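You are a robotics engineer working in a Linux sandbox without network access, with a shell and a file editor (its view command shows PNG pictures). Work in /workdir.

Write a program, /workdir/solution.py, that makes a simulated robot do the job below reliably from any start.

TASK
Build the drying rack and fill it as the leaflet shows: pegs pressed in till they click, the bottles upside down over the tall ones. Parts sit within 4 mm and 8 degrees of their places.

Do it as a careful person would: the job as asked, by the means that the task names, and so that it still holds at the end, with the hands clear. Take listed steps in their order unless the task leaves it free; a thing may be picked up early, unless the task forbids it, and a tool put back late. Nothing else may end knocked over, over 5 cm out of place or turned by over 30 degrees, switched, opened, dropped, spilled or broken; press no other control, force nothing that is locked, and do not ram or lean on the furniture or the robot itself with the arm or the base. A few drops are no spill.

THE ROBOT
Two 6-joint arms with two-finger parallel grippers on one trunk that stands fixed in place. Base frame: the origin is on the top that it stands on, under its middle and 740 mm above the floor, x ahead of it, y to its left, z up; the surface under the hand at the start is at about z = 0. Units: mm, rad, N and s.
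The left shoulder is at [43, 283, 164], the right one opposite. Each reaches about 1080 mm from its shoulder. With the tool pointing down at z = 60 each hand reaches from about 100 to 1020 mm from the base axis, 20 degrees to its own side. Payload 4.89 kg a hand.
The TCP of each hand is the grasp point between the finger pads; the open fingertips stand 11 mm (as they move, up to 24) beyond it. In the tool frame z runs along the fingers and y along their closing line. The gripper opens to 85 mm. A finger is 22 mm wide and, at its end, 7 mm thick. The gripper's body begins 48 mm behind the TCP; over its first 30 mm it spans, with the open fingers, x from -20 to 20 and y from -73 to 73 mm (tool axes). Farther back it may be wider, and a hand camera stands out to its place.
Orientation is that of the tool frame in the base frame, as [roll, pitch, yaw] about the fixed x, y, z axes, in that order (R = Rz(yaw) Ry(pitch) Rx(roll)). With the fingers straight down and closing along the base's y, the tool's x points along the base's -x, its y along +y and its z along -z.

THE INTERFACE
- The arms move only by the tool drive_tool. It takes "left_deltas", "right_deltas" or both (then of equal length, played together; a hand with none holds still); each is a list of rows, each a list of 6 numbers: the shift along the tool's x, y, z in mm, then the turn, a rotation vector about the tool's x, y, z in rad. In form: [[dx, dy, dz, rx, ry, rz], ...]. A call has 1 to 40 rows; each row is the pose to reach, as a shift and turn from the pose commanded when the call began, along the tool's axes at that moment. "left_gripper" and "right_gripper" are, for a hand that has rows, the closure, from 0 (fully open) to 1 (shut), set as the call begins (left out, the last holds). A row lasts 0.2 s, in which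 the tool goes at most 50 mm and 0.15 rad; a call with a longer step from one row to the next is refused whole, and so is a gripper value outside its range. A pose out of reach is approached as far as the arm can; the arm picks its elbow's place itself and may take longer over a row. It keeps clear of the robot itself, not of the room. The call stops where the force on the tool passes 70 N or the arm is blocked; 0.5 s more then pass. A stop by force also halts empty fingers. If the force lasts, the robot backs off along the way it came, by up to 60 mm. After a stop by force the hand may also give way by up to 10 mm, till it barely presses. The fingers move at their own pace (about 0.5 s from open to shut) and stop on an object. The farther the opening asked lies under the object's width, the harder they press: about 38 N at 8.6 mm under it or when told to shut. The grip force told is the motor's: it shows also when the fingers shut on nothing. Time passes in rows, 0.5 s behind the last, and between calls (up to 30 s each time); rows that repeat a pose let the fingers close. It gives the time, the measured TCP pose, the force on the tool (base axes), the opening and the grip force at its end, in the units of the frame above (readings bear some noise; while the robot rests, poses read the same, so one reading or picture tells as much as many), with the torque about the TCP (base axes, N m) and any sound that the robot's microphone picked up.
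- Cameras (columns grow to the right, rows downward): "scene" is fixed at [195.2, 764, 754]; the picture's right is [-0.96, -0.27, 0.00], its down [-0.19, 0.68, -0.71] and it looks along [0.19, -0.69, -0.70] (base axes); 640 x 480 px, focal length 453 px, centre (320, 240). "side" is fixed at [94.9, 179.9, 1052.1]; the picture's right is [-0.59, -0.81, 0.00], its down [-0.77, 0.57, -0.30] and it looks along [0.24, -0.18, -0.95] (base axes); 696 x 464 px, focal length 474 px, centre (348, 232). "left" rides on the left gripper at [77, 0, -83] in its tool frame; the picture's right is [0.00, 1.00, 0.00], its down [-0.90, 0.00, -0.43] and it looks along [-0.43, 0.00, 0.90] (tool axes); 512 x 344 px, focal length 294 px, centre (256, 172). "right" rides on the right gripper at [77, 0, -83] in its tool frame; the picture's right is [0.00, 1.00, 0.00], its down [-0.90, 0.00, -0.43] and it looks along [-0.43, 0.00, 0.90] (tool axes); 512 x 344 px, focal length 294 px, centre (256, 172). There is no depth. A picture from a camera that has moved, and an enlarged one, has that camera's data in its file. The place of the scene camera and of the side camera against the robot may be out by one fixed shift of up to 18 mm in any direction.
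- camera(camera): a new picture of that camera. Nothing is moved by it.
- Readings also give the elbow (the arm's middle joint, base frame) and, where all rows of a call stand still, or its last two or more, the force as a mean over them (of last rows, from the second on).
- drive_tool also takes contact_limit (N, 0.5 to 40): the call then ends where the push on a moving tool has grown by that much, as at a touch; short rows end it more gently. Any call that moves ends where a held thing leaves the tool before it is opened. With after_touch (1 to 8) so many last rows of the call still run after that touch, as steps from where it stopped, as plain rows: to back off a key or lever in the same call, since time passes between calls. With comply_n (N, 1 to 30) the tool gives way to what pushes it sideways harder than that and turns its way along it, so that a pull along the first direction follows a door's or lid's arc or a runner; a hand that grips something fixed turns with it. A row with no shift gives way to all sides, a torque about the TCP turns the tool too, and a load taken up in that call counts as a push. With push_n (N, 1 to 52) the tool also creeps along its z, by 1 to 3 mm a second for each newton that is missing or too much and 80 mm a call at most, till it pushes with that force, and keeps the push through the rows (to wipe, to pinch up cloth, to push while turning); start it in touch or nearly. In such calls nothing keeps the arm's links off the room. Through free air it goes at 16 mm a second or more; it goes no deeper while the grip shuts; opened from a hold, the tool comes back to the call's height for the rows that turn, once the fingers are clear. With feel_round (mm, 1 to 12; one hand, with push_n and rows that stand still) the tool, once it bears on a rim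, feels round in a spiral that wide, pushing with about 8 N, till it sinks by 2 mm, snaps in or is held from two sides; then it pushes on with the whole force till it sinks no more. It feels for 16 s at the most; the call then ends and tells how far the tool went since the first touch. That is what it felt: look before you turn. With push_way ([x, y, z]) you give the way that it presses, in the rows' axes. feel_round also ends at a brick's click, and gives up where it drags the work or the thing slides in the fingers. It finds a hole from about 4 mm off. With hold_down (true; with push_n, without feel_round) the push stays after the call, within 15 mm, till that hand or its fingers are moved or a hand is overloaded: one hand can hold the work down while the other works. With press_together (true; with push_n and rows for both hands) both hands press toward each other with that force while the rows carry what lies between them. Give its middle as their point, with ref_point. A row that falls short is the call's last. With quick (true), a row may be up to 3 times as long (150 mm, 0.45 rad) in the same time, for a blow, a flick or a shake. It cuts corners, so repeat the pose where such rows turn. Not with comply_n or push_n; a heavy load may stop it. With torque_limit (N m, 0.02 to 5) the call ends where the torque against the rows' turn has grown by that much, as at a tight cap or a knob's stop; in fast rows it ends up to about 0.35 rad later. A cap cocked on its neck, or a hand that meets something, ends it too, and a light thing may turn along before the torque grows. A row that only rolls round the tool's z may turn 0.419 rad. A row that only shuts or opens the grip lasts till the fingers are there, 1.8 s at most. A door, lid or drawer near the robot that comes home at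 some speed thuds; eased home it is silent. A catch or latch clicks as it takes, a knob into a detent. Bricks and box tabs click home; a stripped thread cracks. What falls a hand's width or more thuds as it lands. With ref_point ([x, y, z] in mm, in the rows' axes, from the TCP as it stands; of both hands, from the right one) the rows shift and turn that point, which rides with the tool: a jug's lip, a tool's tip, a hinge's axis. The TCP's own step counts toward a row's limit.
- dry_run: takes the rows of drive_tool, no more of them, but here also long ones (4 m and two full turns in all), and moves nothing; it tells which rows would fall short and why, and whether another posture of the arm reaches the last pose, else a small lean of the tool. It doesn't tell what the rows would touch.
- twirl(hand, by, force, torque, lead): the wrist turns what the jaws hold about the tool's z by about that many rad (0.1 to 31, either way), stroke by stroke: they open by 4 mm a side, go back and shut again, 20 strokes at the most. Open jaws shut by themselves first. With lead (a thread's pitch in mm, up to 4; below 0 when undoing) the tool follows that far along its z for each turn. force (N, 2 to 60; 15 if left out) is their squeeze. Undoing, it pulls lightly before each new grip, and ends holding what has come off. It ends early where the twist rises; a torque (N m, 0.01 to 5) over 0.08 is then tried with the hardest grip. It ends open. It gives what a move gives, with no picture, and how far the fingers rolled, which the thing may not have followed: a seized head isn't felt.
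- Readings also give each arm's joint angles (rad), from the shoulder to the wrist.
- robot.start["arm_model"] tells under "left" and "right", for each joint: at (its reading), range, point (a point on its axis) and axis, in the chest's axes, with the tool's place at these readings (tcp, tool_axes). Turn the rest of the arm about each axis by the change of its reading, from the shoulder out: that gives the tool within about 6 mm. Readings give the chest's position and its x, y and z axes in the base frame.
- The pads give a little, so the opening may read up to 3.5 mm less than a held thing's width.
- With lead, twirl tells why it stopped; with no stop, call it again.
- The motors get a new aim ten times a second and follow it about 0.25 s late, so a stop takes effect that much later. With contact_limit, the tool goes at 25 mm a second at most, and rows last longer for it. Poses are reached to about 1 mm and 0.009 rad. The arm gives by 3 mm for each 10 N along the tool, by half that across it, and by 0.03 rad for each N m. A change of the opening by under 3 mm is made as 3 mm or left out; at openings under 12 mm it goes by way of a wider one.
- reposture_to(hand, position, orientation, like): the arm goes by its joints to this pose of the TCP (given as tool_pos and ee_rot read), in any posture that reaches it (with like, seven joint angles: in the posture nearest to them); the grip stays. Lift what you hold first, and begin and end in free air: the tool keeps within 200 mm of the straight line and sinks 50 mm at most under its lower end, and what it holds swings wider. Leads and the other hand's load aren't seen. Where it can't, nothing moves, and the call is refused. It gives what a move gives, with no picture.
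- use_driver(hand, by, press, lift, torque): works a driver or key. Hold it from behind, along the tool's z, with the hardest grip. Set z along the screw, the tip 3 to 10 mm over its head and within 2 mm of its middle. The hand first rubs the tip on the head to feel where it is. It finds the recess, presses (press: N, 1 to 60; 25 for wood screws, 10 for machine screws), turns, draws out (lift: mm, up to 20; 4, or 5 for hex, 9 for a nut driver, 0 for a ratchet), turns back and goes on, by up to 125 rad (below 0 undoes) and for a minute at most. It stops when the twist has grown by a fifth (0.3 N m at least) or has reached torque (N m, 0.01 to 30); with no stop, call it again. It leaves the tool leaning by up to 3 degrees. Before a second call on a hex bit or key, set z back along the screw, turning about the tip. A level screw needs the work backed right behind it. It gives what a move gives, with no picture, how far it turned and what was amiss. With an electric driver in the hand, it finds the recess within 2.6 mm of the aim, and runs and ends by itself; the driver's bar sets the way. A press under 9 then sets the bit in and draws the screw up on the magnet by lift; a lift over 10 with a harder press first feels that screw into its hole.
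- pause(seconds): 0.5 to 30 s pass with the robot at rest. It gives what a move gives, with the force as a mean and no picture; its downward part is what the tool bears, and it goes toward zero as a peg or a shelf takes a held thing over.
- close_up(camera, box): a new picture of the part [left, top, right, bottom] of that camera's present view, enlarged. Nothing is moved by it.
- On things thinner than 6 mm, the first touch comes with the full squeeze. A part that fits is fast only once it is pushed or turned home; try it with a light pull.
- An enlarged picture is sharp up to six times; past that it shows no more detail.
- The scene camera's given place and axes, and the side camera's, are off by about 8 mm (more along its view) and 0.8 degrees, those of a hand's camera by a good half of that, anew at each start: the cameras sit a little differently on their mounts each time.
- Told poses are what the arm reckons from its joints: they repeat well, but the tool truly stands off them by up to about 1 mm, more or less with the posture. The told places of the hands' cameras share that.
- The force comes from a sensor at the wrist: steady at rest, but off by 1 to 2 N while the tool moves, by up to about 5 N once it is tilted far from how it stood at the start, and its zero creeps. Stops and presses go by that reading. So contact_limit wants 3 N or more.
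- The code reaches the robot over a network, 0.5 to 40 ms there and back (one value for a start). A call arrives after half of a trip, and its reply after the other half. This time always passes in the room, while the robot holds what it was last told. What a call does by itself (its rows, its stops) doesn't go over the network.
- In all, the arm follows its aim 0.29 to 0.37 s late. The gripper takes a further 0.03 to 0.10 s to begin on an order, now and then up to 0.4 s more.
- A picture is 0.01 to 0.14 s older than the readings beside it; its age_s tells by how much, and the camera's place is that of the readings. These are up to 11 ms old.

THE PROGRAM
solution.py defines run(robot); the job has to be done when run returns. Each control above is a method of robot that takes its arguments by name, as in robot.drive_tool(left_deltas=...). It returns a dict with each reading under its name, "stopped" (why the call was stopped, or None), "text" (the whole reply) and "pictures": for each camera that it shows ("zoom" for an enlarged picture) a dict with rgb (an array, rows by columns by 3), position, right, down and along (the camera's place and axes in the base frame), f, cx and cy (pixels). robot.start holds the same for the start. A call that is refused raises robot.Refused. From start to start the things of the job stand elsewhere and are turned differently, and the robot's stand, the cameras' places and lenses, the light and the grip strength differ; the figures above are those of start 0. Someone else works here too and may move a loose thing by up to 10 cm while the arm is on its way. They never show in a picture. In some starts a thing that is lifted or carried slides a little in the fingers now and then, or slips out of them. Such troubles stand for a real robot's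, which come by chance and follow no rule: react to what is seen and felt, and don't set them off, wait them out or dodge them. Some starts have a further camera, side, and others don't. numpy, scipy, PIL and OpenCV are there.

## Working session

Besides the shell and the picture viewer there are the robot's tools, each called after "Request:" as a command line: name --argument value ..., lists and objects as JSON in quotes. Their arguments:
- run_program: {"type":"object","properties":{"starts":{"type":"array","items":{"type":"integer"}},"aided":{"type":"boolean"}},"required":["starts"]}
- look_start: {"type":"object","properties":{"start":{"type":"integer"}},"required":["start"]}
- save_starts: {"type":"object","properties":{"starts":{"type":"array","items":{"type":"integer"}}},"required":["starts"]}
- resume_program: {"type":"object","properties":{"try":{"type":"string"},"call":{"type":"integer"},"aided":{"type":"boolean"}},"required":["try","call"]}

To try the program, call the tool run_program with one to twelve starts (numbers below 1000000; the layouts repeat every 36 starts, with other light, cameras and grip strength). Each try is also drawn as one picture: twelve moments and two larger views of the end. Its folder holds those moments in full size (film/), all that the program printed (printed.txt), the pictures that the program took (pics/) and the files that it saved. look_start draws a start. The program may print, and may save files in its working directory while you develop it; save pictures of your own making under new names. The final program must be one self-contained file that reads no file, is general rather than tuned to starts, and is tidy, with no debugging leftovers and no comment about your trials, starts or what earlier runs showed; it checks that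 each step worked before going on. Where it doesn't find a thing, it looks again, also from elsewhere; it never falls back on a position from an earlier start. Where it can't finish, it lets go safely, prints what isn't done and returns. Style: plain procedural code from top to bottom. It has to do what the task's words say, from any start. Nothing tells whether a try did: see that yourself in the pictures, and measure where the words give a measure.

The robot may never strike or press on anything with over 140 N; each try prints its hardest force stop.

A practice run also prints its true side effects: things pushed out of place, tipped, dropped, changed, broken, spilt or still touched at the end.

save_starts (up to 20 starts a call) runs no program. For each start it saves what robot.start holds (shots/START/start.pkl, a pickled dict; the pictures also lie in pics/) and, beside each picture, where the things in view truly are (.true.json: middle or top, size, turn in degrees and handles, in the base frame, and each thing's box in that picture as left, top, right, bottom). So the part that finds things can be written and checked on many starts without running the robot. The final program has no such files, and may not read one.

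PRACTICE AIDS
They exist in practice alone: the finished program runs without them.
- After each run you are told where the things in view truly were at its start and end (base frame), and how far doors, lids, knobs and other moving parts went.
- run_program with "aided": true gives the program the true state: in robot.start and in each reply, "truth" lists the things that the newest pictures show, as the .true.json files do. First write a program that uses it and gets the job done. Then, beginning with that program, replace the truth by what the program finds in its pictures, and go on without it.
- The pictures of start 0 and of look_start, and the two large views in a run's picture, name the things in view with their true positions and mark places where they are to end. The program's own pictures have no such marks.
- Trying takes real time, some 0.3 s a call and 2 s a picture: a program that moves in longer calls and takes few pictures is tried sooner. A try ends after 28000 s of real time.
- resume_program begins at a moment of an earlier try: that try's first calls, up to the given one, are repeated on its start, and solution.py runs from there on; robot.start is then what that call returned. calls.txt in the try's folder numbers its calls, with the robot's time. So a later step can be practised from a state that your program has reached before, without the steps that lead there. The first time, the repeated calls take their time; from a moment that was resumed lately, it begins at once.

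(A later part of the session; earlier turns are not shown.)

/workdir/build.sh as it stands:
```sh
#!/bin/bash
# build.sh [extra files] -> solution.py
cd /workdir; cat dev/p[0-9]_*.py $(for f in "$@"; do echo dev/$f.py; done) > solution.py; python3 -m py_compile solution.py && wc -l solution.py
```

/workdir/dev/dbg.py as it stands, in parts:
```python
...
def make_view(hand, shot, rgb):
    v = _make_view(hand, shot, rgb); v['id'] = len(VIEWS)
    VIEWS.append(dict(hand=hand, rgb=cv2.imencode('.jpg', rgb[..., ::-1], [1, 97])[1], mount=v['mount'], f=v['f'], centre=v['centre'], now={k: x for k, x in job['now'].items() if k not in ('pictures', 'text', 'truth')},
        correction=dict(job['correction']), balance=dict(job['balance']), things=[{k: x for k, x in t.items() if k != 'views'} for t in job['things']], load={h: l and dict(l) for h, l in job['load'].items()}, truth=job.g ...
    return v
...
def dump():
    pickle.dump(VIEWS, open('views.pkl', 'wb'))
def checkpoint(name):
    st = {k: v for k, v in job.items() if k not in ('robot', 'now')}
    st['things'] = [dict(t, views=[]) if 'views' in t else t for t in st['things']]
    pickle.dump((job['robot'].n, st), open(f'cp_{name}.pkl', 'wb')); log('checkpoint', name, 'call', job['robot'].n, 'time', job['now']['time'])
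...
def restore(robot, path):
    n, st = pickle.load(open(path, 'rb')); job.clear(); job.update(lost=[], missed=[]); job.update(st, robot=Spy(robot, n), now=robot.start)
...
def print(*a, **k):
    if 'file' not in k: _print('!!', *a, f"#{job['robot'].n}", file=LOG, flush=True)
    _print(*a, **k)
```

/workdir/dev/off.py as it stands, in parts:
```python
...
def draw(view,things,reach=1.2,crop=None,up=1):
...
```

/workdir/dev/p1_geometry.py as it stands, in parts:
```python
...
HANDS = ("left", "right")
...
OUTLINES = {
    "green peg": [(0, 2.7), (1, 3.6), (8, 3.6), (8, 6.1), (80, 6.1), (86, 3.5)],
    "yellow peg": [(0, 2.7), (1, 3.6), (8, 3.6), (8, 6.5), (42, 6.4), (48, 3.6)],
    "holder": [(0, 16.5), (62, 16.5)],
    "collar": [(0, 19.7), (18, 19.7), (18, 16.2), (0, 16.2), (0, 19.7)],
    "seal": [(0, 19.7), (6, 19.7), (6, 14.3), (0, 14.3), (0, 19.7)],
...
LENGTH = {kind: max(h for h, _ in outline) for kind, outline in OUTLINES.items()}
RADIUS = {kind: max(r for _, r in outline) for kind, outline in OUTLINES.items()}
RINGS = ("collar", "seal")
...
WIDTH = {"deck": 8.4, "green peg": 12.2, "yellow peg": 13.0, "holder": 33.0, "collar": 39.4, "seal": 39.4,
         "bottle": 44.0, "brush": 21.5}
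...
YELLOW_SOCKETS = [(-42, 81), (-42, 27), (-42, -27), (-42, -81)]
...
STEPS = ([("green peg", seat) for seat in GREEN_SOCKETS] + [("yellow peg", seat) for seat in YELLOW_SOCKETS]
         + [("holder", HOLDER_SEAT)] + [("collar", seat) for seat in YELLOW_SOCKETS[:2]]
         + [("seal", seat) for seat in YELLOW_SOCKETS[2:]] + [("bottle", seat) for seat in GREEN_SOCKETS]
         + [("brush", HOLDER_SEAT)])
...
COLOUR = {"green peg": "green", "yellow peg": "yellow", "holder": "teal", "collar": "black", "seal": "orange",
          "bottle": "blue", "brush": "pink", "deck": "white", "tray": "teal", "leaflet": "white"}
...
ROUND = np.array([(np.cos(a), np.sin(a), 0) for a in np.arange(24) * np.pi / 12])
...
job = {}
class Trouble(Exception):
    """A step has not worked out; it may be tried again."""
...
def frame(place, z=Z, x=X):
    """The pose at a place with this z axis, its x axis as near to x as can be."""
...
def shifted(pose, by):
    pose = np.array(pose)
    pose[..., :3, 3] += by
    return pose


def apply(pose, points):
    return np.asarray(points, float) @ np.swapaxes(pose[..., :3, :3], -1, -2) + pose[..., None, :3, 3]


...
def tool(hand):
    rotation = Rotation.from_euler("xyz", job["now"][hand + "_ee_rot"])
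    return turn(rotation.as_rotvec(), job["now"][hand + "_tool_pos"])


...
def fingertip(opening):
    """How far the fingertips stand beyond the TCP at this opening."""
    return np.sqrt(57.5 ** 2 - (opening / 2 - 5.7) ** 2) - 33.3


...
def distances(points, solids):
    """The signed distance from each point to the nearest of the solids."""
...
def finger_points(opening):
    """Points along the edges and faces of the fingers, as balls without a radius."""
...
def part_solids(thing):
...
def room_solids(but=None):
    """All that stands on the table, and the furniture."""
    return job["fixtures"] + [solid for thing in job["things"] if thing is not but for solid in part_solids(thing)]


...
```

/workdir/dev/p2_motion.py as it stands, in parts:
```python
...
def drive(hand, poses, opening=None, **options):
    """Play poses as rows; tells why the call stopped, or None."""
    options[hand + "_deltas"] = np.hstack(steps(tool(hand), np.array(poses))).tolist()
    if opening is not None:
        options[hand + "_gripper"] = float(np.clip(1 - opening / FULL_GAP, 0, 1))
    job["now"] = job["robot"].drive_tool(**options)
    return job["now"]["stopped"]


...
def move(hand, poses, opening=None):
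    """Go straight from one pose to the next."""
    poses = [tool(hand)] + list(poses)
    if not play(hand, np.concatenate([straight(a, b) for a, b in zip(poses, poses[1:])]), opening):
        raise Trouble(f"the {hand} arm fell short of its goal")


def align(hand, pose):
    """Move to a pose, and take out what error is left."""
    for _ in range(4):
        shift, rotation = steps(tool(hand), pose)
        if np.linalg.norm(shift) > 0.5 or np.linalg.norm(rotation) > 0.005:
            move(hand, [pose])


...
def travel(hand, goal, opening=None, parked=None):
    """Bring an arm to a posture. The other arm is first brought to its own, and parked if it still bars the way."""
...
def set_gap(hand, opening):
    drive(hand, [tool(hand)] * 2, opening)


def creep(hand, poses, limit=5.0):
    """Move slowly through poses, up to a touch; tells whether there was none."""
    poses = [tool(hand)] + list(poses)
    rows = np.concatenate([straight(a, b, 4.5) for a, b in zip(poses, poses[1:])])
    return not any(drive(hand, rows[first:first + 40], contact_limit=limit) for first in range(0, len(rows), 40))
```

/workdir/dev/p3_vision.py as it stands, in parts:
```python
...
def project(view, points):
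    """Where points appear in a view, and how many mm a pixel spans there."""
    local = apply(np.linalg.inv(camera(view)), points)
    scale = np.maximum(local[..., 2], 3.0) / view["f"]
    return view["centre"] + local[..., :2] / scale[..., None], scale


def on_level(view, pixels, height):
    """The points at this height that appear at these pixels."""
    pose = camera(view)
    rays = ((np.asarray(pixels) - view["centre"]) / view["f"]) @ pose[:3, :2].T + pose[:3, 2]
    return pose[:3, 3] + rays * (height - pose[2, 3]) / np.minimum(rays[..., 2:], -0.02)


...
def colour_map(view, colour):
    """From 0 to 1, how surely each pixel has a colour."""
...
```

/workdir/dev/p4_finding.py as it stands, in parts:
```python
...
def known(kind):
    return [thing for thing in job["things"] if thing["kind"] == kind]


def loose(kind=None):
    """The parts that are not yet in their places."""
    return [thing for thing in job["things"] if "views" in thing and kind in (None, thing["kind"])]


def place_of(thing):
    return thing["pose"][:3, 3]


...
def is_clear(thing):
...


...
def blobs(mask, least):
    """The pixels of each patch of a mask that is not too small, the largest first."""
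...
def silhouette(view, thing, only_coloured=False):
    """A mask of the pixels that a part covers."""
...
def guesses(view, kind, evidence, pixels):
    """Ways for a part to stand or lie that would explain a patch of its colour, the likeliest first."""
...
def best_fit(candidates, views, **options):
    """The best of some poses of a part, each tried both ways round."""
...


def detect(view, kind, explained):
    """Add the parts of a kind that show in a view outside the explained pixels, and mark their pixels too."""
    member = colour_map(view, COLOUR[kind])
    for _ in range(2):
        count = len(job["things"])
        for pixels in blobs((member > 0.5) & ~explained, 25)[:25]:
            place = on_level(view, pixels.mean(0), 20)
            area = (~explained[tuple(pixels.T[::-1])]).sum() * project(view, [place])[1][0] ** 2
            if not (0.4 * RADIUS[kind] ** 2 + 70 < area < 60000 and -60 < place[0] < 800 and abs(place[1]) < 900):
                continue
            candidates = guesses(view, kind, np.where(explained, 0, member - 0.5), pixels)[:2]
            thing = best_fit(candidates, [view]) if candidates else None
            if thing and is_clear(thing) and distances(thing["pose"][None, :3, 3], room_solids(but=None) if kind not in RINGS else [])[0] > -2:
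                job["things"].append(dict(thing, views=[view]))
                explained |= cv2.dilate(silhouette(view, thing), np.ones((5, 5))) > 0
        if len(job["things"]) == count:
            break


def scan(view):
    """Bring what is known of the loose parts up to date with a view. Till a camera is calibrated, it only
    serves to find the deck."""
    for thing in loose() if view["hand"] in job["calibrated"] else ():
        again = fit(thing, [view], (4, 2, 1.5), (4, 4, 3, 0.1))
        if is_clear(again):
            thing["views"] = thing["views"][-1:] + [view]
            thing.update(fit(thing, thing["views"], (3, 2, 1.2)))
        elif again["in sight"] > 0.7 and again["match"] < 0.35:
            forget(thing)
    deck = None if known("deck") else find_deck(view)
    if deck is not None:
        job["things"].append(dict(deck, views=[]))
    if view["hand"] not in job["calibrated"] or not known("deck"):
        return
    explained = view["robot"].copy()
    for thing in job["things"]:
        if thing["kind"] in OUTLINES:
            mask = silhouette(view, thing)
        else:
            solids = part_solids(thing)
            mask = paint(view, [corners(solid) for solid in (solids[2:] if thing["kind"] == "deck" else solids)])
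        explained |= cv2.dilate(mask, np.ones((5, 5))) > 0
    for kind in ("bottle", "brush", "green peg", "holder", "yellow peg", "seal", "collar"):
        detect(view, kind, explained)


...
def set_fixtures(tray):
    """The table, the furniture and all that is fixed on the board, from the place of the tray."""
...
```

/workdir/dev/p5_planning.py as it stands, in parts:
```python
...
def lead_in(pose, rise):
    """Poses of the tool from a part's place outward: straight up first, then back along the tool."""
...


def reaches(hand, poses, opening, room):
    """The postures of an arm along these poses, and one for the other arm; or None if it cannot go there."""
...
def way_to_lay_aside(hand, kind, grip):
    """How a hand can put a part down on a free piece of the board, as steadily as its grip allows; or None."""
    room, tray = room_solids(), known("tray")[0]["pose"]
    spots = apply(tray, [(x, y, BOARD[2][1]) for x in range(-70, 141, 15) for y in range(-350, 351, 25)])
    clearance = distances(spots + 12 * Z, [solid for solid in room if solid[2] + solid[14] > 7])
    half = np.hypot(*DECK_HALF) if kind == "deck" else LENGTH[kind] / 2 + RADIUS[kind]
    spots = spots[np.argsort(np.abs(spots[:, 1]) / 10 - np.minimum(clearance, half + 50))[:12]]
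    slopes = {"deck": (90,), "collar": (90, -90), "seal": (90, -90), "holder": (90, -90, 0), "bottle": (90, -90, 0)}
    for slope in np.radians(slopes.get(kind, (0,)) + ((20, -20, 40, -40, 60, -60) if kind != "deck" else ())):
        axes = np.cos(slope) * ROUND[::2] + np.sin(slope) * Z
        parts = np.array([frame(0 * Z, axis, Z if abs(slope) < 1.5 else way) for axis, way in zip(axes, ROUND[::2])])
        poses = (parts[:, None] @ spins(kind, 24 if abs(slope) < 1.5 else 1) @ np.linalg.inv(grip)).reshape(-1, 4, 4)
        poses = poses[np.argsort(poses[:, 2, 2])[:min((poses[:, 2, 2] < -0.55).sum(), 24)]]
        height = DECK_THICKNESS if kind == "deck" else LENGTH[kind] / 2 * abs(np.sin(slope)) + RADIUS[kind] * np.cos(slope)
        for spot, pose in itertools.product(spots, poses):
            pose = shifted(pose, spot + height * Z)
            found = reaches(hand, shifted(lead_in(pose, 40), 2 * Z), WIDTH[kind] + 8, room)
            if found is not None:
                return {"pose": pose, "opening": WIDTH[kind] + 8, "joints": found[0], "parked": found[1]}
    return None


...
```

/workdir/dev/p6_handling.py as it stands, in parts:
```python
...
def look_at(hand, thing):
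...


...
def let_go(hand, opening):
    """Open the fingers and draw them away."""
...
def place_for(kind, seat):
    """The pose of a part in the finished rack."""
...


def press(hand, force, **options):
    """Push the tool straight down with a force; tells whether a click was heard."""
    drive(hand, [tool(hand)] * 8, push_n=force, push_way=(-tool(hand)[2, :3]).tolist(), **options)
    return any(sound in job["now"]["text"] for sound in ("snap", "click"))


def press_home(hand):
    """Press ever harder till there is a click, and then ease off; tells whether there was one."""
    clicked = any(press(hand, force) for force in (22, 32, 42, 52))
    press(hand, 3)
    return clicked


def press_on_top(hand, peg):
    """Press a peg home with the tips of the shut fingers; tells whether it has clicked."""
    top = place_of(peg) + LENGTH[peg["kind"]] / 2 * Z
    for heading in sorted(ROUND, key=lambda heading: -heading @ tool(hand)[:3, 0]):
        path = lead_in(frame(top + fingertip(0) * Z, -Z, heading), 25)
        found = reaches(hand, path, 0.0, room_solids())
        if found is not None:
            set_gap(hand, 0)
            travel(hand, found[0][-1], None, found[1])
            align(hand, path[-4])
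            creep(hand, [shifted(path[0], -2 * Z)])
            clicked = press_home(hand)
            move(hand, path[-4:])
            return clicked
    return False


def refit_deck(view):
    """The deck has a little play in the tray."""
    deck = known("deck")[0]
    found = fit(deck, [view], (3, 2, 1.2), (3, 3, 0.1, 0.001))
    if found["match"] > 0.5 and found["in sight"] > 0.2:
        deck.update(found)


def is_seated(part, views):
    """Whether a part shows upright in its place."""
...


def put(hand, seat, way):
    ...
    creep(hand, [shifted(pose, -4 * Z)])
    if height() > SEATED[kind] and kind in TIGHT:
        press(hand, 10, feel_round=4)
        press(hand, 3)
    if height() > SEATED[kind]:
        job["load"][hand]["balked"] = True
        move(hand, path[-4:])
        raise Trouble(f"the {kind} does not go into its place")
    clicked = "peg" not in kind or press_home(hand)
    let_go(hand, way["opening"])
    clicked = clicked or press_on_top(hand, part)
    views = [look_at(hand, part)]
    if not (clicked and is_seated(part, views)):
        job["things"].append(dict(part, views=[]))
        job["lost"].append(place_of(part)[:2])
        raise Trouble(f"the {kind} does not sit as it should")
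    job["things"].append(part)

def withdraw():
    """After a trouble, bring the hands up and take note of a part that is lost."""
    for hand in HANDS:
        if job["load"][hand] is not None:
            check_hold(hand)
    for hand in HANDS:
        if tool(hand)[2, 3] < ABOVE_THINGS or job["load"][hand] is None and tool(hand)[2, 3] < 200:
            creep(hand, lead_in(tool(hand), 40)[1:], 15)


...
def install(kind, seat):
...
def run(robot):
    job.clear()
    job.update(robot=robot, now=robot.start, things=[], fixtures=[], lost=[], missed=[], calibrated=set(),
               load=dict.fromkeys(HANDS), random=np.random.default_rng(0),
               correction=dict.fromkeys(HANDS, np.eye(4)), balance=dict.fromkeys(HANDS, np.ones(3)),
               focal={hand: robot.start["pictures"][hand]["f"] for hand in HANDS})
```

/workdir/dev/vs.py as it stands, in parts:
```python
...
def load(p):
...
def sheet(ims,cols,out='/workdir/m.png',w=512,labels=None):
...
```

```bash
cd /workdir; grep -v "no room\|^lay_aside" runs/016_start24/log.txt | sed 's/  */ /g' | cut -c1-190 | awk 'NR>20' | grep -n "" | sed -n '60,260p'
```

```text
60: fit take green peg v[36, 37] [ 229.93 -245.09 51.25] d[-0.08 0.08 0.22] 0.2deg m0.89 s0.94 
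61: fit take green peg v[38] [ 229.56 -245.71 51.12] d[-0.37 -0.63 -0.13] 0.2deg m0.86 s0.94 
62: fit take green peg v[36, 37, 38] [ 229.99 -245.29 50.79] d[ 0.06 -0.21 -0.46] 0.2deg m0.85 s0.94 
63: close right True err [ 0.41 -0.15 0.29] gap 12.8 grip 33.1 F [0.3, 0.0, 1.2]
64: fit check_grip green peg v[39] [ 229.93 -245.4 165.76] d[-0.14 -0.47 0.07] 0.7deg m0.83 s0.29 
65:put ['right', (40, 26)] #214 t199
66: fit check_grip green peg v[40] [360.86 6.66 182.18] d[-0.03 -0.71 -0.01] 0.6deg m0.75 s0.26 
67: fit refit_deck deck v[41] [319.98 -20.55 23.62] d[-1.13 -0.56 -0. ] 0.0deg m0.86 s0.78 
68: #223 right {'contact_limit': 5.0} pos [359.6 5.3 79.3] F [0.2 0. 0.9] gap 12.8 grip 32.9 | stopped in row 7 (right hand): touch
69: #224 right {'push_n': 22} pos [360. 5.5 76.7] F [-0.5 -1.4 21. ] gap 12.8 grip 33.2 | 
70: #225 right {'push_n': 32} pos [360.5 5.9 70.7] F [-3.2 -2.6 30.7] gap 12.8 grip 33.0 | heard: snap
71: #226 right {'push_n': 3} pos [359.4 4.9 71. ] F [1.4 0.5 3.6] gap 12.8 grip 32.5 | 
72: let go at [359.61 5.28 65.09] tilt 0.2 lean 0 F [1.4, 0.5, 3.6]
73: fit is_seated green peg v[42] [360.38 5.84 66.65] d[0.42 0.37 0.02] 0.0deg m0.80 s0.94 
74:checkpoint 1 call 230 time 218.1
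75:take ['green peg', (40, -32)] #230 t218
76:look_round [] #230 t218
77: plan green peg [ 230.07 -300.21 50.73] z[0. 0. 1.] m0.93: left put lean 0 pitch 0 grip [0. 0. 6.2] open 20.2
78: scan v43 left {'green peg': 1, 'yellow peg': 4, 'holder': 1, 'collar': 6, 'seal': 2, 'bottle': 3, 'brush': 1}
79:look_round [] #235 t225
80: plan green peg [ 229.56 -298.94 52.23] z[0. 0. 1.] m0.94: left put lean 0 pitch 0 grip [0. 0. 6.2] open 20.2
81: fit take green peg v[44] [ 230.5 -298.7 52.96] d[0.94 0.24 0.73] 0.3deg m0.93 s0.94 
82: fit take green peg v[43, 44] [ 230.96 -299.65 50.34] d[ 1.4 -0.71 -1.89] 0.6deg m0.92 s0.94 
83: fit take green peg v[45] [ 230.78 -299.29 51.26] d[-0.18 0.36 0.92] 0.1deg m0.84 s0.94 
84: fit take green peg v[43, 44, 45] [ 230.96 -299.65 50.44] d[-0. 0.01 0.1 ] 0.0deg m0.89 s0.94 
85: close left True err [ 0.2 -1.04 0.25] gap 12.8 grip 32.9 F [-0.2, 0.2, 0.4]
86: fit check_grip green peg v[46] [ 231.44 -300.16 165.32] d[0.48 0.16 0.18] 0.1deg m0.75 s0.21 
87:put ['left', (40, -32)] #250 t259
88: fit check_grip green peg v[47] [359.38 -51.74 181.82] d[0.15 0.33 0.17] 0.3deg m0.76 s0.21 
89: fit refit_deck deck v[48] [319.71 -20.58 23.63] d[-0.27 -0.02 0.01] 0.0deg m0.86 s0.71 
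90: #262 left {'contact_limit': 5.0} pos [360. -52.6 79.3] F [-0.7 -0.1 -0.1] gap 12.8 grip 32.6 | stopped in row 7 (left hand): touch
91: #263 left {'push_n': 22} pos [360.5 -53.1 72.3] F [-2. 1.6 19.1] gap 12.8 grip 32.7 | heard: snap
92: #264 left {'push_n': 3} pos [360. -52.6 72.4] F [-0.9 0.4 3. ] gap 12.8 grip 32.7 | 
93: let go at [360.15 -52.75 66.45] tilt 0.1 lean 0 F [-0.9, 0.4, 3.0]
94: fit is_seated green peg v[49] [360.38 -52.31 66.66] d[0.72 0.32 0.03] 0.1deg m0.79 s0.94 
95:checkpoint 2 call 268 time 280.4
96:take ['yellow peg', (-42, 81)] #268 t280
97:look_round [] #268 t280
98: plan yellow peg [239.51 134.05 12.96] z[0.95 0.33 0. ] m0.84: left hand over lean 0 pitch 90 grip [-6. 0. 19.19] open 21.0
99: scan v50 left {'yellow peg': 4, 'holder': 1, 'collar': 6, 'seal': 2, 'bottle': 3, 'brush': 1}
100:look_round [] #273 t285
101: plan yellow peg [239.25 134.19 13.71] z[ 0.95 0.32 -0.01] m0.84: left hand over lean 1 pitch 90 grip [-6. 0. 19.19] open 21.0
102: fit take yellow peg v[51] [238.98 134.71 13.47] d[-0.28 0.52 -0.24] 1.1deg m0.91 s1.00 
103: fit take yellow peg v[50, 51] [239.07 134.71 12.99] d[-0.19 0.52 -0.72] 0.2deg m0.84 s1.00 
104: fit take yellow peg v[52] [238.94 134.83 13. ] d[-0.13 0.12 0.02] 0.4deg m0.91 s1.00 
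105: fit take yellow peg v[50, 51, 52] [239.05 134.77 12.88] d[-0.02 0.06 -0.11] 0.1deg m0.85 s1.00 
106: close left True err [ 0.34 0.46 -0.12] gap 13.1 grip 32.9 F [-0.6, 0.2, 0.7]
107: fit check_grip yellow peg v[53] [240.75 135.49 127.83] d[ 0.25 0.07 -0.05] 0.9deg m0.87 s0.39 
108:hand_over ['left'] #285 t304
109: fit find_in_hand yellow peg v[54, 55] [274.53 149.37 336.98] d[-0.17 -0.31 -0.26] 0.1deg m0.79 s0.41 
110: close right True err [ 0.25 -0.47 0.08] gap 12.5 grip 32.5 F [-1.2, -0.3, 0.6]
111: fit check_grip yellow peg v[56] [275.16 149.16 337.1 ] d[ 0.15 -0.26 -0.18] 0.4deg m0.88 s0.47 
112:put ['right', (-42, 81)] #300 t332
113: fit check_grip yellow peg v[57] [277.68 59.86 163.37] d[ 0.33 -0.56 -0.31] 0.3deg m0.86 s0.51 
114: fit refit_deck deck v[58] [320.11 -21.06 23.63] d[ 0.4 -0.48 0. ] 0.0deg m0.88 s0.55 
115: #312 right {'contact_limit': 5.0} pos [278.1 59.8 86.3] F [0.1 0. 0.2] gap 12.5 grip 32.6 | stopped in row 7 (right hand): touch
116: #313 right {'push_n': 22} pos [278.6 60.3 79.8] F [-3.1 -3.2 22.3] gap 12.5 grip 32.2 | heard: snap
117: #314 right {'push_n': 3} pos [278.6 59.8 80.1] F [0.2 1.3 3.7] gap 12.5 grip 32.7 | 
118: let go at [278.72 59.96 47.98] tilt 0.3 lean 0 F [0.2, 1.3, 3.7]
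119: fit is_seated yellow peg v[59] [279.19 59.02 47.64] d[ 1.13 -0.9 0.01] 0.0deg m0.55 s1.00 
120:checkpoint 3 call 318 time 351.7
121:take ['yellow peg', (-42, 27)] #318 t352
122:look_round [] #318 t352
123: plan yellow peg [245.95 233.69 13.71] z[ 0.57 -0.82 0.01] m0.87: left put lean 45 pitch 45 grip [ 2.12 0. 28.32] open 21.0
124: scan v60 left {'yellow peg': 3, 'holder': 1, 'collar': 6, 'seal': 2, 'bottle': 3, 'brush': 1}
125:look_round [] #323 t355
126: plan yellow peg [245.8 234.77 12.59] z[ 0.57 -0.82 -0. ] m0.90: left put lean 45 pitch 45 grip [ 2.12 0. 30.32] open 21.0
127: fit take yellow peg v[61] [246.06 234.84 12.86] d[0.26 0.07 0.27] 0.6deg m0.94 s1.00 
128: fit take yellow peg v[60, 61] [246.06 234.82 12.82] d[0.26 0.05 0.24] 0.3deg m0.92 s1.00 
129: fit take yellow peg v[62] [245.92 235.35 12.35] d[-0.14 0.52 -0.48] 1.4deg m0.91 s1.00 
130: fit take yellow peg v[60, 61, 62] [246.1 234.93 12.93] d[0.03 0.11 0.1 ] 0.1deg m0.90 s1.00 
131: close left True err [-0.07 0.2 0.49] gap 12.5 grip 32.7 F [-0.8, -0.4, 1.4]
132: fit check_grip yellow peg v[63] [283.37 182.83 100.8 ] d[ 0.4 0.75 -1.03] 0.9deg m0.86 s0.60 
133: fit find_in_hand yellow peg v[63, 64] [283.7 182.63 101.35] d[ 0.73 0.54 -0.38] 0.7deg m0.80 s0.60 
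134:put ['left', (-42, 27)] #335 t379
135: fit check_grip yellow peg v[65] [278.05 67.24 136.3 ] d[ 0.45 -0.79 -0.74] 0.7deg m0.81 s0.60 
136: fit refit_deck deck v[66] [320.78 -20.78 23.63] d[ 0.68 0.27 -0. ] 0.0deg m0.84 s0.78 
137: #348 left {'contact_limit': 5.0} pos [278.8 26.2 78.3] F [-1.3 1.4 0.6] gap 12.5 grip 33.4 | stopped in row 6 (left hand): touch
138: #349 left {'push_n': 10, 'feel_round': 4} pos [279.2 26.4 75.1] F [-3.9 2.3 10.2] gap 12.5 grip 33.0 | the left tool went since the first touch: [0.4, 0.2, -2.8]
139: #350 left {'push_n': 3} pos [279.4 26.1 75.3] F [-1.8 1. 4.2] gap 12.5 grip 32.9 | 
140: #351 left {'push_n': 22} pos [279.5 26.2 73. ] F [-3.8 1.6 21.6] gap 12.5 grip 32.6 | 
141: #352 left {'push_n': 32} pos [279.6 26.6 64.5] F [-5.1 2.4 27.1] gap 12.8 grip 32.9 | heard: snap
142: #353 left {'push_n': 3} pos [279.6 26.3 64.9] F [-0.9 0.3 1.5] gap 12.5 grip 32.6 | 
143: let go at [279.89 6.57 42.07] tilt 0.3 lean 45 F [-0.9, 0.3, 1.5]
144: fit is_seated yellow peg v[67] [279.98 4.24 47.64] d[ 1.09 -2.14 0.02] 0.0deg m0.69 s0.69 
145:checkpoint 4 call 357 time 432.1
146:take ['yellow peg', (-42, -27)] #357 t432
147:look_round [] #357 t432
148: plan yellow peg [176.89 295.48 7.61] z[-0.85 0.51 -0.09] m0.75: right hand over lean 16 pitch 102 grip [-5.87 0. 24.44] open 21.0
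149: scan v68 right {'yellow peg': 2, 'holder': 1, 'collar': 6, 'seal': 2, 'bottle': 3, 'brush': 1}
150:look_round [] #363 t442
151: plan yellow peg [177.36 295.4 7.94] z[-0.86 0.5 -0.1 ] m0.74: right hand over lean 16 pitch 102 grip [-5.87 0. 23.44] open 21.0
152: fit take yellow peg v[69] [177.09 295.12 7.41] d[-0.28 -0.28 -0.54] 0.7deg m0.88 s1.00 
153: fit take yellow peg v[68, 69] [177.18 295.13 7.34] d[-0.18 -0.27 -0.61] 0.8deg m0.81 s1.00 
154: fit take yellow peg v[70] [177.04 295.54 7.04] d[-0.15 0.41 -0.3 ] 0.2deg m0.85 s1.00 
155: fit take yellow peg v[68, 69, 70] [177.22 295.21 7.48] d[0.03 0.08 0.15] 0.1deg m0.81 s1.00 
156: close right True err [-0.44 0.99 0.17] gap 13.1 grip 32.8 F [0.4, 0.1, 0.5]
157: fit check_grip yellow peg v[71] [173.28 269.97 118.81] d[-0.33 0.36 0.2 ] 1.0deg m0.84 s0.19 
158:hand_over ['right'] #374 t471
159: fit find_in_hand yellow peg v[72, 73] [394.62 -83.09 317.6 ] d[0.68 1.16 0.54] 2.3deg m0.84 s0.41 
160: close left True err [-0.74 -0.52 0.06] gap 12.5 grip 32.9 F [-2.2, 1.0, 0.7]
161: fit check_grip yellow peg v[74] [394.06 -83.38 318.08] d[-0.33 0.22 -0.02] 0.9deg m0.68 s0.47 
162:put ['left', (-42, -27)] #388 t495
163: fit check_grip yellow peg v[75] [277.94 -47.16 164.16] d[ 0.25 0.45 -0.31] 1.0deg m0.74 s0.47 
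164: fit refit_deck deck v[76] [321.3 -18.95 23.63] d[ 0.52 1.83 -0. ] 0.0deg m0.79 s0.75 
165: #400 left {'contact_limit': 5.0} pos [279.4 -46.4 86.2] F [-0.7 -0.3 1. ] gap 12.5 grip 33.4 | stopped in row 7 (left hand): touch
166: #401 left {'push_n': 10, 'feel_round': 4} pos [280. -46.1 83.8] F [-3.6 0. 8. ] gap 12.5 grip 32.8 | the left tool went since the first touch: [0.7, 0.4, -2.5]
167: #402 left {'push_n': 3} pos [280.2 -45.8 83.8] F [-1.1 -0.2 3.5] gap 12.5 grip 32.4 | 
168: #403 left {'push_n': 22} pos [281.5 -46.8 82. ] F [-2.8 0. 22.3] gap 12.5 grip 32.9 | 
169: #404 left {'push_n': 32} pos [282. -47.9 74. ] F [-3.1 0.3 29.3] gap 12.5 grip 32.8 | heard: snap
170: #405 left {'push_n': 3} pos [280.9 -46.7 74.1] F [ 0.5 -3. 2.5] gap 12.5 grip 32.9 | 
171: let go at [280.67 -46.21 42.96] tilt 0.4 lean 1 F [0.5, -3.0, 2.5]
172: fit is_seated yellow peg v[77] [280.35 -45.42 47.62] d[1.34 0.06 0. ] 0.0deg m0.41 s0.97 
173:!! yellow peg: the yellow peg does not sit as it should #409
174:take ['yellow peg', (-42, -27)] #410 t543
175:look_round [] #410 t543
176: plan yellow peg [279. -45.48 47.62] z[-0. -0. 1.] m0.00: right put lean 0 pitch 0 grip [0. 0. 4.19] open 21.0
177: scan v78 right {'yellow peg': 2, 'holder': 1, 'collar': 6, 'seal': 2, 'bottle': 3, 'brush': 1}
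178:look_round [] #415 t546
179: plan yellow peg [279.72 -46.16 46.49] z[0.05 0. 1. ] m0.73: right put lean 3 pitch 0 grip [0. 0. 4.19] open 21.0
180: fit take yellow peg v[79] [279.16 -46.04 46.76] d[-0.56 0.13 0.27] 2.6deg m0.61 s0.94 
181: fit take yellow peg v[78, 79] [279.53 -46.05 46.45] d[-0.19 0.11 -0.04] 1.3deg m0.67 s0.94 
182: fit take yellow peg v[80] [279.37 -45.96 46.28] d[-0.16 0.1 -0.17] 1.8deg m0.63 s0.91 
183: fit take yellow peg v[78, 79, 80] [279.45 -46.12 46.64] d[-0.08 -0.06 0.19] 0.6deg m0.64 s0.94 
184: close right True err [-0.27 -0.76 -0.13] gap 14.4 grip 33.0 F [0.1, -0.7, 1.2]
185: fit check_grip yellow peg v[81] [284.85 -49.5 161.15] d[-1.22 -0.84 -0.15] 3.6deg m0.31 s0.38 
186: fit find_in_hand yellow peg v[81, 82] [280.25 -54.58 170.56] d[-5.82 -5.92 9.36] 5.3deg m0.32 s0.35 
187: fit find_in_hand yellow peg v[81, 82] [290.98 -44.59 152.88] d[ 4.91 4.06 -8.32] 19.1deg m0.33 s0.40 
188: fit find_in_hand yellow peg v[81, 82] [287.77 -46.52 153.8 ] d[1.7 2.14 2.6 ] 8.8deg m0.35 s0.39 
189: fit find_in_hand yellow peg v[81, 82] [288.02 -45.85 145.63] d[1.95 2.81 4.43] 1.3deg m0.25 s0.39 
190: fit find_in_hand yellow peg v[81, 82] [278.81 -54.88 168.16] d[-5.36 -4.97 7.27] 14.8deg m0.36 s0.33 
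191: fit find_in_hand yellow peg v[81, 82] [284.11 -49.18 153.82] d[-0.06 0.73 2.93] 14.2deg m0.47 s0.38 
192: fit find_in_hand yellow peg v[81, 82] [287.5 -46.99 143.1 ] d[3.33 2.92 2.2 ] 10.0deg m0.33 s0.43 
193: fit find_in_hand yellow peg v[81, 82] [287.21 -49.03 161.82] d[-0.73 -1.65 1. ] 2.3deg m0.61 s0.33 
194: fit find_in_hand yellow peg v[81, 82] [288.99 -47.27 158.83] d[1.06 0.1 8. ] 4.0deg m0.47 s0.38 
195: fit find_in_hand yellow peg v[81, 82] [288.87 -44.73 148.39] d[0.93 2.65 7.57] 10.3deg m0.34 s0.57 
196: fit find_in_hand yellow peg v[81, 82] [279.21 -54.25 152.63] d[-3.2 -3.23 -7.3 ] 7.1deg m0.33 s0.38 
197: fit find_in_hand yellow peg v[81, 82] [281.11 -52.33 154.27] d[-1.3 -1.3 4.35] 9.2deg m0.46 s0.32 
198: fit find_in_hand yellow peg v[81, 82] [281.62 -50.46 144.69] d[-0.79 0.56 4.77] 6.8deg m0.47 s0.52 
199: fit find_in_hand yellow peg v[81, 82] [291.48 -45.02 155.98] d[ 1.87 1.17 -3.81] 5.9deg m0.42 s0.47 
200: fit find_in_hand yellow peg v[81, 82] [290.49 -45.46 156.79] d[0.88 0.73 7. ] 8.2deg m0.36 s0.44 
201: fit find_in_hand yellow peg v[81, 82] [290.51 -44.29 146.61] d[0.91 1.89 6.81] 6.8deg m0.23 s0.56 
202:!! yellow peg: the yellow peg has slid in the right hand #430
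203:put ['right', (-42, -27)] #430 t573
204: fit check_grip yellow peg v[83] [259.47 -65.5 161.93] d[ 0.07 -1.26 2.64] 3.6deg m0.54 s0.38 
205: fit find_in_hand yellow peg v[83, 84] [257.88 -66.79 163.14] d[-1.52 -2.65 3.85] 4.0deg m0.66 s0.38 
206: fit find_in_hand yellow peg v[83, 84] [257.86 -66.83 163.15] d[-1.55 -2.69 3.86] 3.9deg m0.64 s0.37 
207: fit find_in_hand yellow peg v[83, 84] [262.36 -59.52 153.01] d[2.96 4.62 3.72] 4.9deg m0.48 s0.64 
208: fit find_in_hand yellow peg v[83, 84] [261.38 -59.92 140.47] d[1.98 4.22 1.17] 7.4deg m0.22 s0.69 
209: fit find_in_hand yellow peg v[83, 84] [253.77 -71.09 165.98] d[-3.98 -5.35 7.69] 13.5deg m0.70 s0.33 
210:!! yellow peg: the yellow peg has slid in the right hand #434
211:checkpoint 5 call 434 time 577.7
212:checkpoint 6 call 434 time 577.7
213:checkpoint 7 call 434 time 577.7
214:checkpoint 8 call 434 time 577.7
215:checkpoint 9 call 434 time 577.7
216:checkpoint 10 call 434 time 577.7
217:checkpoint 11 call 434 time 577.7
218:checkpoint 12 call 434 time 577.7
219:checkpoint 13 call 434 time 577.7
220:checkpoint 14 call 434 time 577.7
221:checkpoint 15 call 434 time 577.7
```

```bash
cd /workdir; cat >> dev/off.py <<'E'
def rv(V,i):
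    """replay view i of a run's views.pkl, with the job as it then was"""
    v=V[i]; job.update(now=v['now'],correction=dict(v['correction']),balance=dict(v['balance']),load=dict(v['load']),things=[dict(t) for t in v['things']],calibrated=set(HANDS),lost=[],missed=[])
    for t in job['things']:
        if 'seat' not in t and t['kind'] in OUTLINES: t['views']=[]
    if known('tray'): set_fixtures(known('tray')[0])
    m=v['mount']; rgb=v['rgb'] if v['rgb'].ndim==3 else cv2.imdecode(v['rgb'],1)
    w=make_view(v['hand'],dict(position=m[:3,3],along=m[:3,2],right=m[:3,0],f=v['f'],cx=v['centre'][0]+.5,cy=v['centre'][1]+.5),np.ascontiguousarray(rgb[...,::-1])); w['id']=i; return w
def runviews(r): return pickle.load(open(glob.glob(f'/workdir/runs/{r}*/views.pkl')[0],'rb'))
E
python3 - <<'E'
exec(open('/workdir/dev/off.py').read())
V=runviews('016'); ims=[];lab=[]
for i,seat in ((59,0),(67,1),(77,2)):
    v=rv(V,i); part={'kind':'yellow peg','pose':place_for('yellow peg',YELLOW_SOCKETS[seat])}
    ims.append(draw(v,[part]));lab.append(i)
v=rv(V,43)
for t in loose('collar'):
    print(place_of(t),t['pose'][:3,2],t['match'])
    best=None
    for i in range(43):
        if any(q['kind']=='collar' and np.linalg.norm(place_of(q)-place_of(t))<5 for q in V[i+1]['things']): best=i;break
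    w=rv(V,best); ims.append(draw(w,[t],crop=90));lab.append(best)
sheet(ims,3,labels=lab)
E
```

```text
[270.81 291.82  14.73] [ 0.01 -0.03  1.  ] 0.787681529191584
[188.77 189.55  12.77] [-0.22 -0.01  0.98] 0.7384154696247314
[-71.32 349.52  10.64] [-0.28  0.01  0.96] 0.8639285107077245
[-74.13 297.12   9.85] [-0.26 -0.01  0.97] 0.7155393361551506
[-73.61 244.66  10.27] [-0.26  0.01  0.96] 0.9145447337768621
[-11.94  46.55  19.74] [-0.36  0.93 -0.05] 0.5871886264733063
```

View /workdir/m.png

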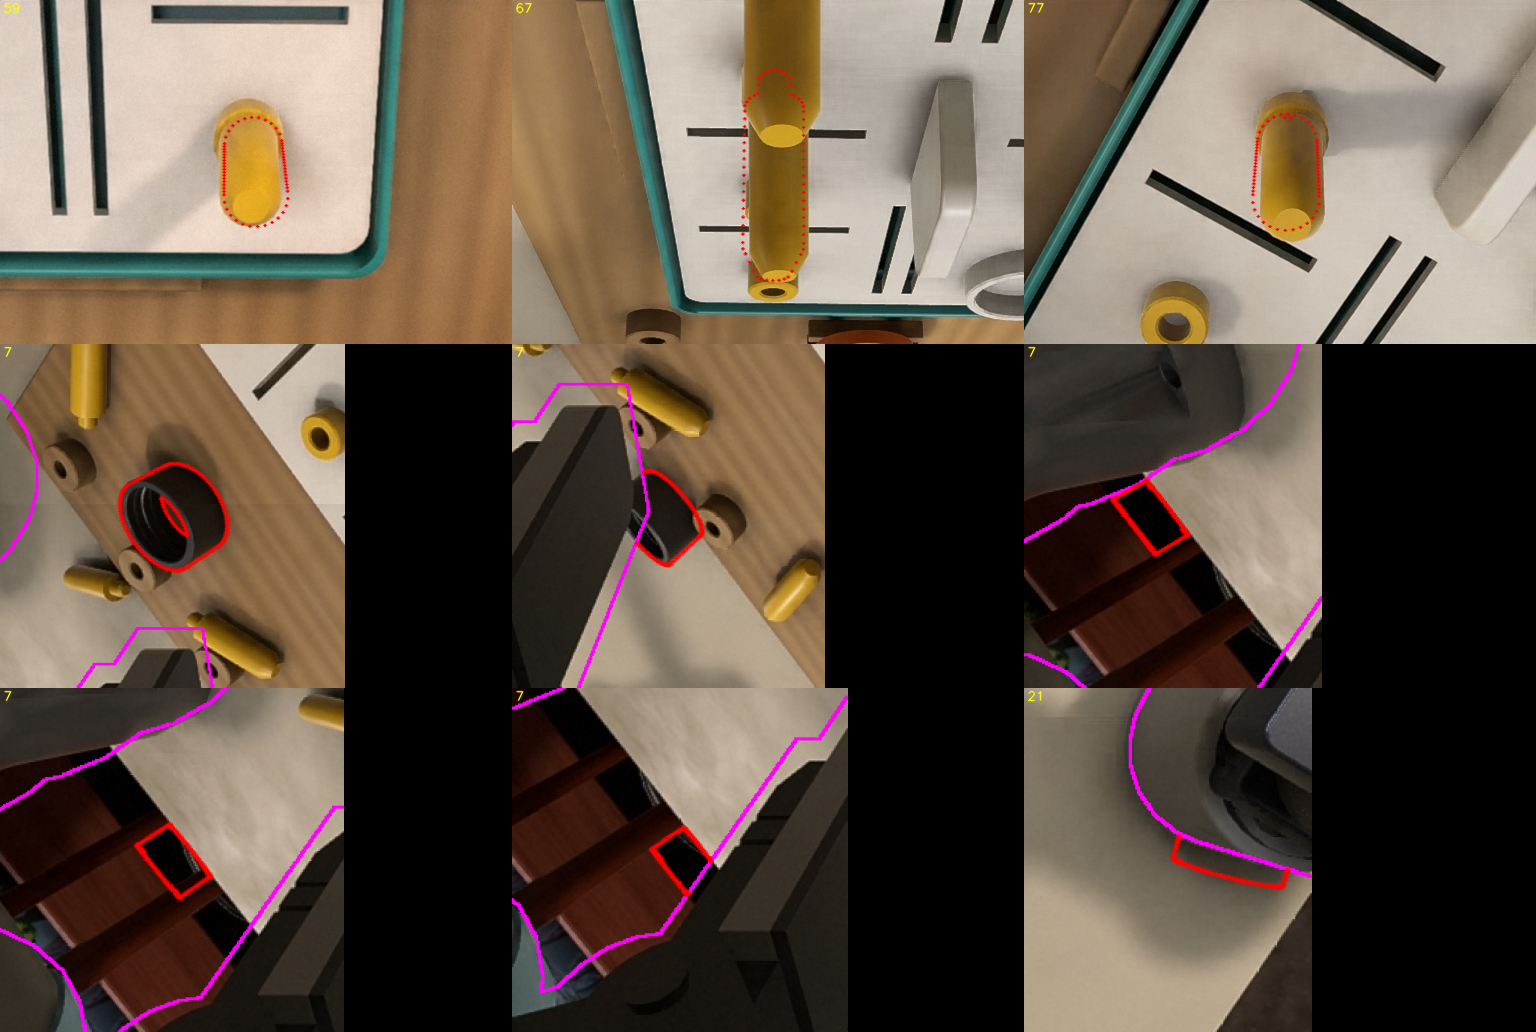

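```bash
cd /workdir; python3 - <<'E'
p='dev/p4_finding.py'; s=open(p).read()
a=s.index("def detect("); b=s.index("def scan(")
s=s[:a]+'''def is_on_table(point):
    return 30 < point[0] < 800 and abs(point[1]) < 900 and np.hypot(*point[:2]) > 80


def detect(view, kind, explained):
    """Add the parts of a kind that show in a view outside the explained pixels, and mark their pixels too."""
    member = colour_map(view, COLOUR[kind])
    for _ in range(2):
        count = len(job["things"])
        for pixels in blobs((member > 0.5) & ~explained, 25)[:25]:
            place = on_level(view, pixels.mean(0), 20)
            area = (~explained[tuple(pixels.T[::-1])]).sum() * project(view, [place])[1][0] ** 2
            if not (0.4 * RADIUS[kind] ** 2 + 70 < area < 60000 and is_on_table(place)):
                continue
            candidates = guesses(view, kind, np.where(explained, 0, member - 0.5), pixels)[:2]
            thing = best_fit(candidates, [view]) if candidates else None
            if thing is None or not is_clear(thing) or not is_on_table(place_of(thing)):
                continue
            taken = [solid for other in known(kind) for solid in part_solids(other)] if kind in RINGS else room_solids()
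            if distances(thing["pose"][None, :3, 3], taken)[0] > -2:
                job["things"].append(dict(thing, views=[view]))
                explained |= cv2.dilate(silhouette(view, thing), np.ones((5, 5))) > 0
        if len(job["things"]) == count:
            break


'''+s[b:]
open(p,'w').write(s)

p='dev/p2_motion.py'; s=open(p).read()
s=s.replace('''    return job["now"]["stopped"]
''','''    job["clicked"] |= "snap" in job["now"]["text"] or "click" in job["now"]["text"]
    return job["now"]["stopped"]
''')
open(p,'w').write(s)

p='dev/p5_planning.py'; s=open(p).read()
s=s.replace('''            pose = shifted(pose, spot + height * Z)
            found = reaches(hand, shifted(lead_in(pose, 40), 2 * Z), WIDTH[kind] + 8, room)
''','''            lowest = apply(pose, finger_points(WIDTH[kind] + 8)[:, :3])[:, 2].min()
            pose = shifted(pose, spot + max(height, -lowest) * Z)
            found = reaches(hand, shifted(lead_in(pose, 40), 2 * Z), WIDTH[kind] + 8, room)
''')
open(p,'w').write(s)

p='dev/p6_handling.py'; s=open(p).read()
a=s.index("def press(hand"); b=s.index("def refit_deck")
s=s[:a]+'''def press(hand, force, **options):
    """Push the tool straight down with a force."""
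    drive(hand, [tool(hand)] * 8, push_n=force, push_way=(-tool(hand)[2, :3]).tolist(), **options)


def press_home(hand):
    """Press ever harder till there is a click, and then ease off."""
    for force in (22, 30, 38, 45, 52):
        if not job["clicked"]:
            press(hand, force)
    press(hand, 3)


def press_on_top(hand, peg):
    """Press a peg home with the tips of the shut fingers."""
    top = place_of(peg) + LENGTH[peg["kind"]] / 2 * Z
    for heading in sorted(ROUND, key=lambda heading: -heading @ tool(hand)[:3, 0]):
        path = lead_in(frame(top + fingertip(0) * Z, -Z, heading), 25)
        found = reaches(hand, path, 0.0, room_solids())
        if found is not None:
            set_gap(hand, 0)
            travel(hand, found[0][-1], None, found[1])
            align(hand, path[-4])
            if not creep(hand, [shifted(path[0], -3 * Z)]):
                press_home(hand)
            return move(hand, path[-4:])


'''+s[b:]
s=s.replace('''    align(hand, path[-4])
    creep(hand, [shifted(pose, -4 * Z)])
''','''    align(hand, path[-4])
    job["clicked"] = False
    creep(hand, [shifted(pose, -4 * Z)])
''')
a=s.index('    clicked = "peg" not in kind'); b=s.index("def withdraw")
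s=s[:a]+'''    if "peg" in kind:
        press_home(hand)
    let_go(hand, way["opening"])
    if "peg" in kind and not job["clicked"]:
        press_on_top(hand, part)
    if "peg" in kind and job["clicked"] or is_seated(part, [look_at(hand, part)]):
        return job["things"].append(part)
    job["lost"].append(place_of(part)[:2])
    if "peg" not in kind:
        job["things"].append(dict(part, views=[]))
    raise Trouble(f"the {kind} does not sit as it should")


'''+s[b:]
s=s.replace("missed=[], calibrated","missed=[], clicked=False, calibrated")
open(p,'w').write(s)
p='dev/dbg.py'; s=open(p).read()
s=s.replace("lost=[], missed=[]","lost=[], missed=[], clicked=False")
open(p,'w').write(s)
E
cat > dev/e8.py <<'E'
def run(robot):
    restore(robot, '/workdir/runs/016_start24/cp_4.pkl')
    job['things'] = [t for t in job['things'] if is_on_table(place_of(t))]
    try:
        for i, (kind, seat) in list(enumerate(STEPS))[5:]:
            install(kind, seat); checkpoint(i)
    finally:
        dump()
E
./build.sh dbg e8
```

```text
1736 solution.py
```

Request:
resume_program --try "016_start24" --call 357

```text
start 24: the program crashed; ended at 4975 s after 5499 calls; force stops 0; side effects: none; picture: runs/017_start24/film.png
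truly, at the start (base frame, mm): white peg deck middle [410.0, 250.0, 24.0], turned -90.0 degrees; small blue bottle middle [451.0, -223.0, 62.0], turned -92.0 degrees; small blue bottle middle [483.0, -496.0, 21.0], turned 174.0 degrees; small blue bottle middle [473.0, -353.0, 62.0], turned 160.0 degrees; black collar middle [270.0, 292.0, 15.0], turned -74.0 degrees; orange seal middle [315.0, -200.0, 17.0], turned -90.0 degrees; black collar middle [188.0, 190.0, 14.0], turned 88.0 degrees; orange seal middle [315.0, -275.0, 17.0], turned -90.0 degrees; teal brush holder middle [144.0, -278.0, 16.0], turned 86.0 degrees; pink neck brush middle [382.0, -355.0, 70.0], turned -90.0 degrees; tall green peg middle [230.0, -190.0, 51.0], turned -90.0 degrees; tall green peg middle [230.0, -245.0, 51.0], turned -90.0 degrees; tall green peg middle [230.0, -300.0, 51.0], turned -90.0 degrees; short yellow peg middle [177.0, 295.0, 8.0], turned -43.0 degrees; short yellow peg middle [246.0, 235.0, 12.0], turned -142.0 degrees; short yellow peg middle [277.0, 356.0, 12.0], turned -56.0 degrees
truly, at the end (base frame, mm): white peg deck middle [319.0, -22.0, 36.0], turned -90.0 degrees; small blue bottle middle [451.0, -223.0, 62.0], turned -91.0 degrees; small blue bottle middle [483.0, -496.0, 21.0], turned 174.0 degrees; small blue bottle middle [473.0, -353.0, 62.0], turned 160.0 degrees; black collar middle [447.0, 155.0, 15.0], turned -62.0 degrees; orange seal middle [317.0, -202.0, 17.0], turned -91.0 degrees; black collar middle [277.0, 60.0, 32.0], turned 41.0 degrees; orange seal middle [315.0, -276.0, 17.0], turned -89.0 degrees; teal brush holder middle [358.0, -107.0, 54.0], turned 134.0 degrees; pink neck brush middle [382.0, -355.0, 70.0], turned -90.0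 degrees; tall green peg middle [359.0, 62.0, 67.0], turned -73.0 degrees; tall green peg middle [359.0, 4.0, 67.0], turned -59.0 degrees; tall green peg middle [359.0, -54.0, 67.0], turned -79.0 degrees; short yellow peg middle [299.0, -62.0, 32.0], turned 42.0 degrees; short yellow peg middle [277.0, 5.0, 48.0], turned 106.0 degrees; short yellow peg middle [257.0, -20.0, 29.0], turned -173.0 degrees
llar: the collar does not go into its place
collar: the collar does not go into its place
collar: the collar does not go into its place
collar: the collar does not go into its place
collar: the collar does not go into its place
collar: the collar does not go into its place
collar: the collar does not go into its place
collar: the collar does not go into its place
collar: the collar does not go into its place
seal: the seal has slipped out of the right hand
seal: the seal has slipped out of the right hand
seal: it is not clear how the seal lies in the right hand
seal: the fingers have missed the seal
seal: the fingers have missed the seal
seal: the fingers have missed the seal
seal: the seal has slipped out of the right hand
seal: the fingers have missed the seal
seal: the fingers have missed the seal
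seal: the fingers have missed the seal
seal: the fingers have missed the seal
seal: the seal has slipped out of the right hand
seal: the fingers have missed the seal
seal: the fingers have missed the seal
Traceback (most recent call last):
  File "solution.py", line 1734, in run
    install(kind, seat); checkpoint(i)
    ~~~~~~~^^^^^^^^^^^^
  File "solution.py", line 1646, in install
    advance(kind, seat)
    ~~~~~~~^^^^^^^^^^^^
  File "solution.py", line 1625, in advance
    return take(kind, seat)
  File "solution.py", line 1709, in g
    r = f(*a, **k)
  File "solution.py", line 1440, in take
    look_from_the_side(hand, thing)
    ~~~~~~~~~~~~~~~~~~^^^^^^^^^^^^^
  File "solution.py", line 1269, in look_from_the_side
    if look_from(hand, place_of(thing), 230, 35, lambda lenses: 6 * np.abs(lenses[:, :3, 2] @ axis)):
       ~~~~~~~~~^^^^^^^^^^^^^^^^^^^^^^^^^^^^^^^^^^^^^^^^^^^^^^^^^^^^^^^^^^^^^^^^^^^^^^^^^^^^^^^^^^^^
  File "solution.py", line 1032, in look_from
    travel(hand, found[0], FULL_GAP, found[1])
    ~~~~~~^^^^^^^^^^^^^^^^^^^^^^^^^^^^^^^^^^^^
  File "solution.py", line 523, in travel
    if ready and follow(hand, goal, opening):
                 ~~~~~~^^^^^^^^^^^^^^^^^^^^^
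  File "solution.py", line 505, in follow
    fine = np.concatenate([np.linspace(a, b, int(effort(a, b) * 60) + 2) for a, b in zip(way, way[1:])])
                                             ~~~^^^^^^^^^^^^^^^^^^^
ValueError: cannot convert float NaN to integer
```

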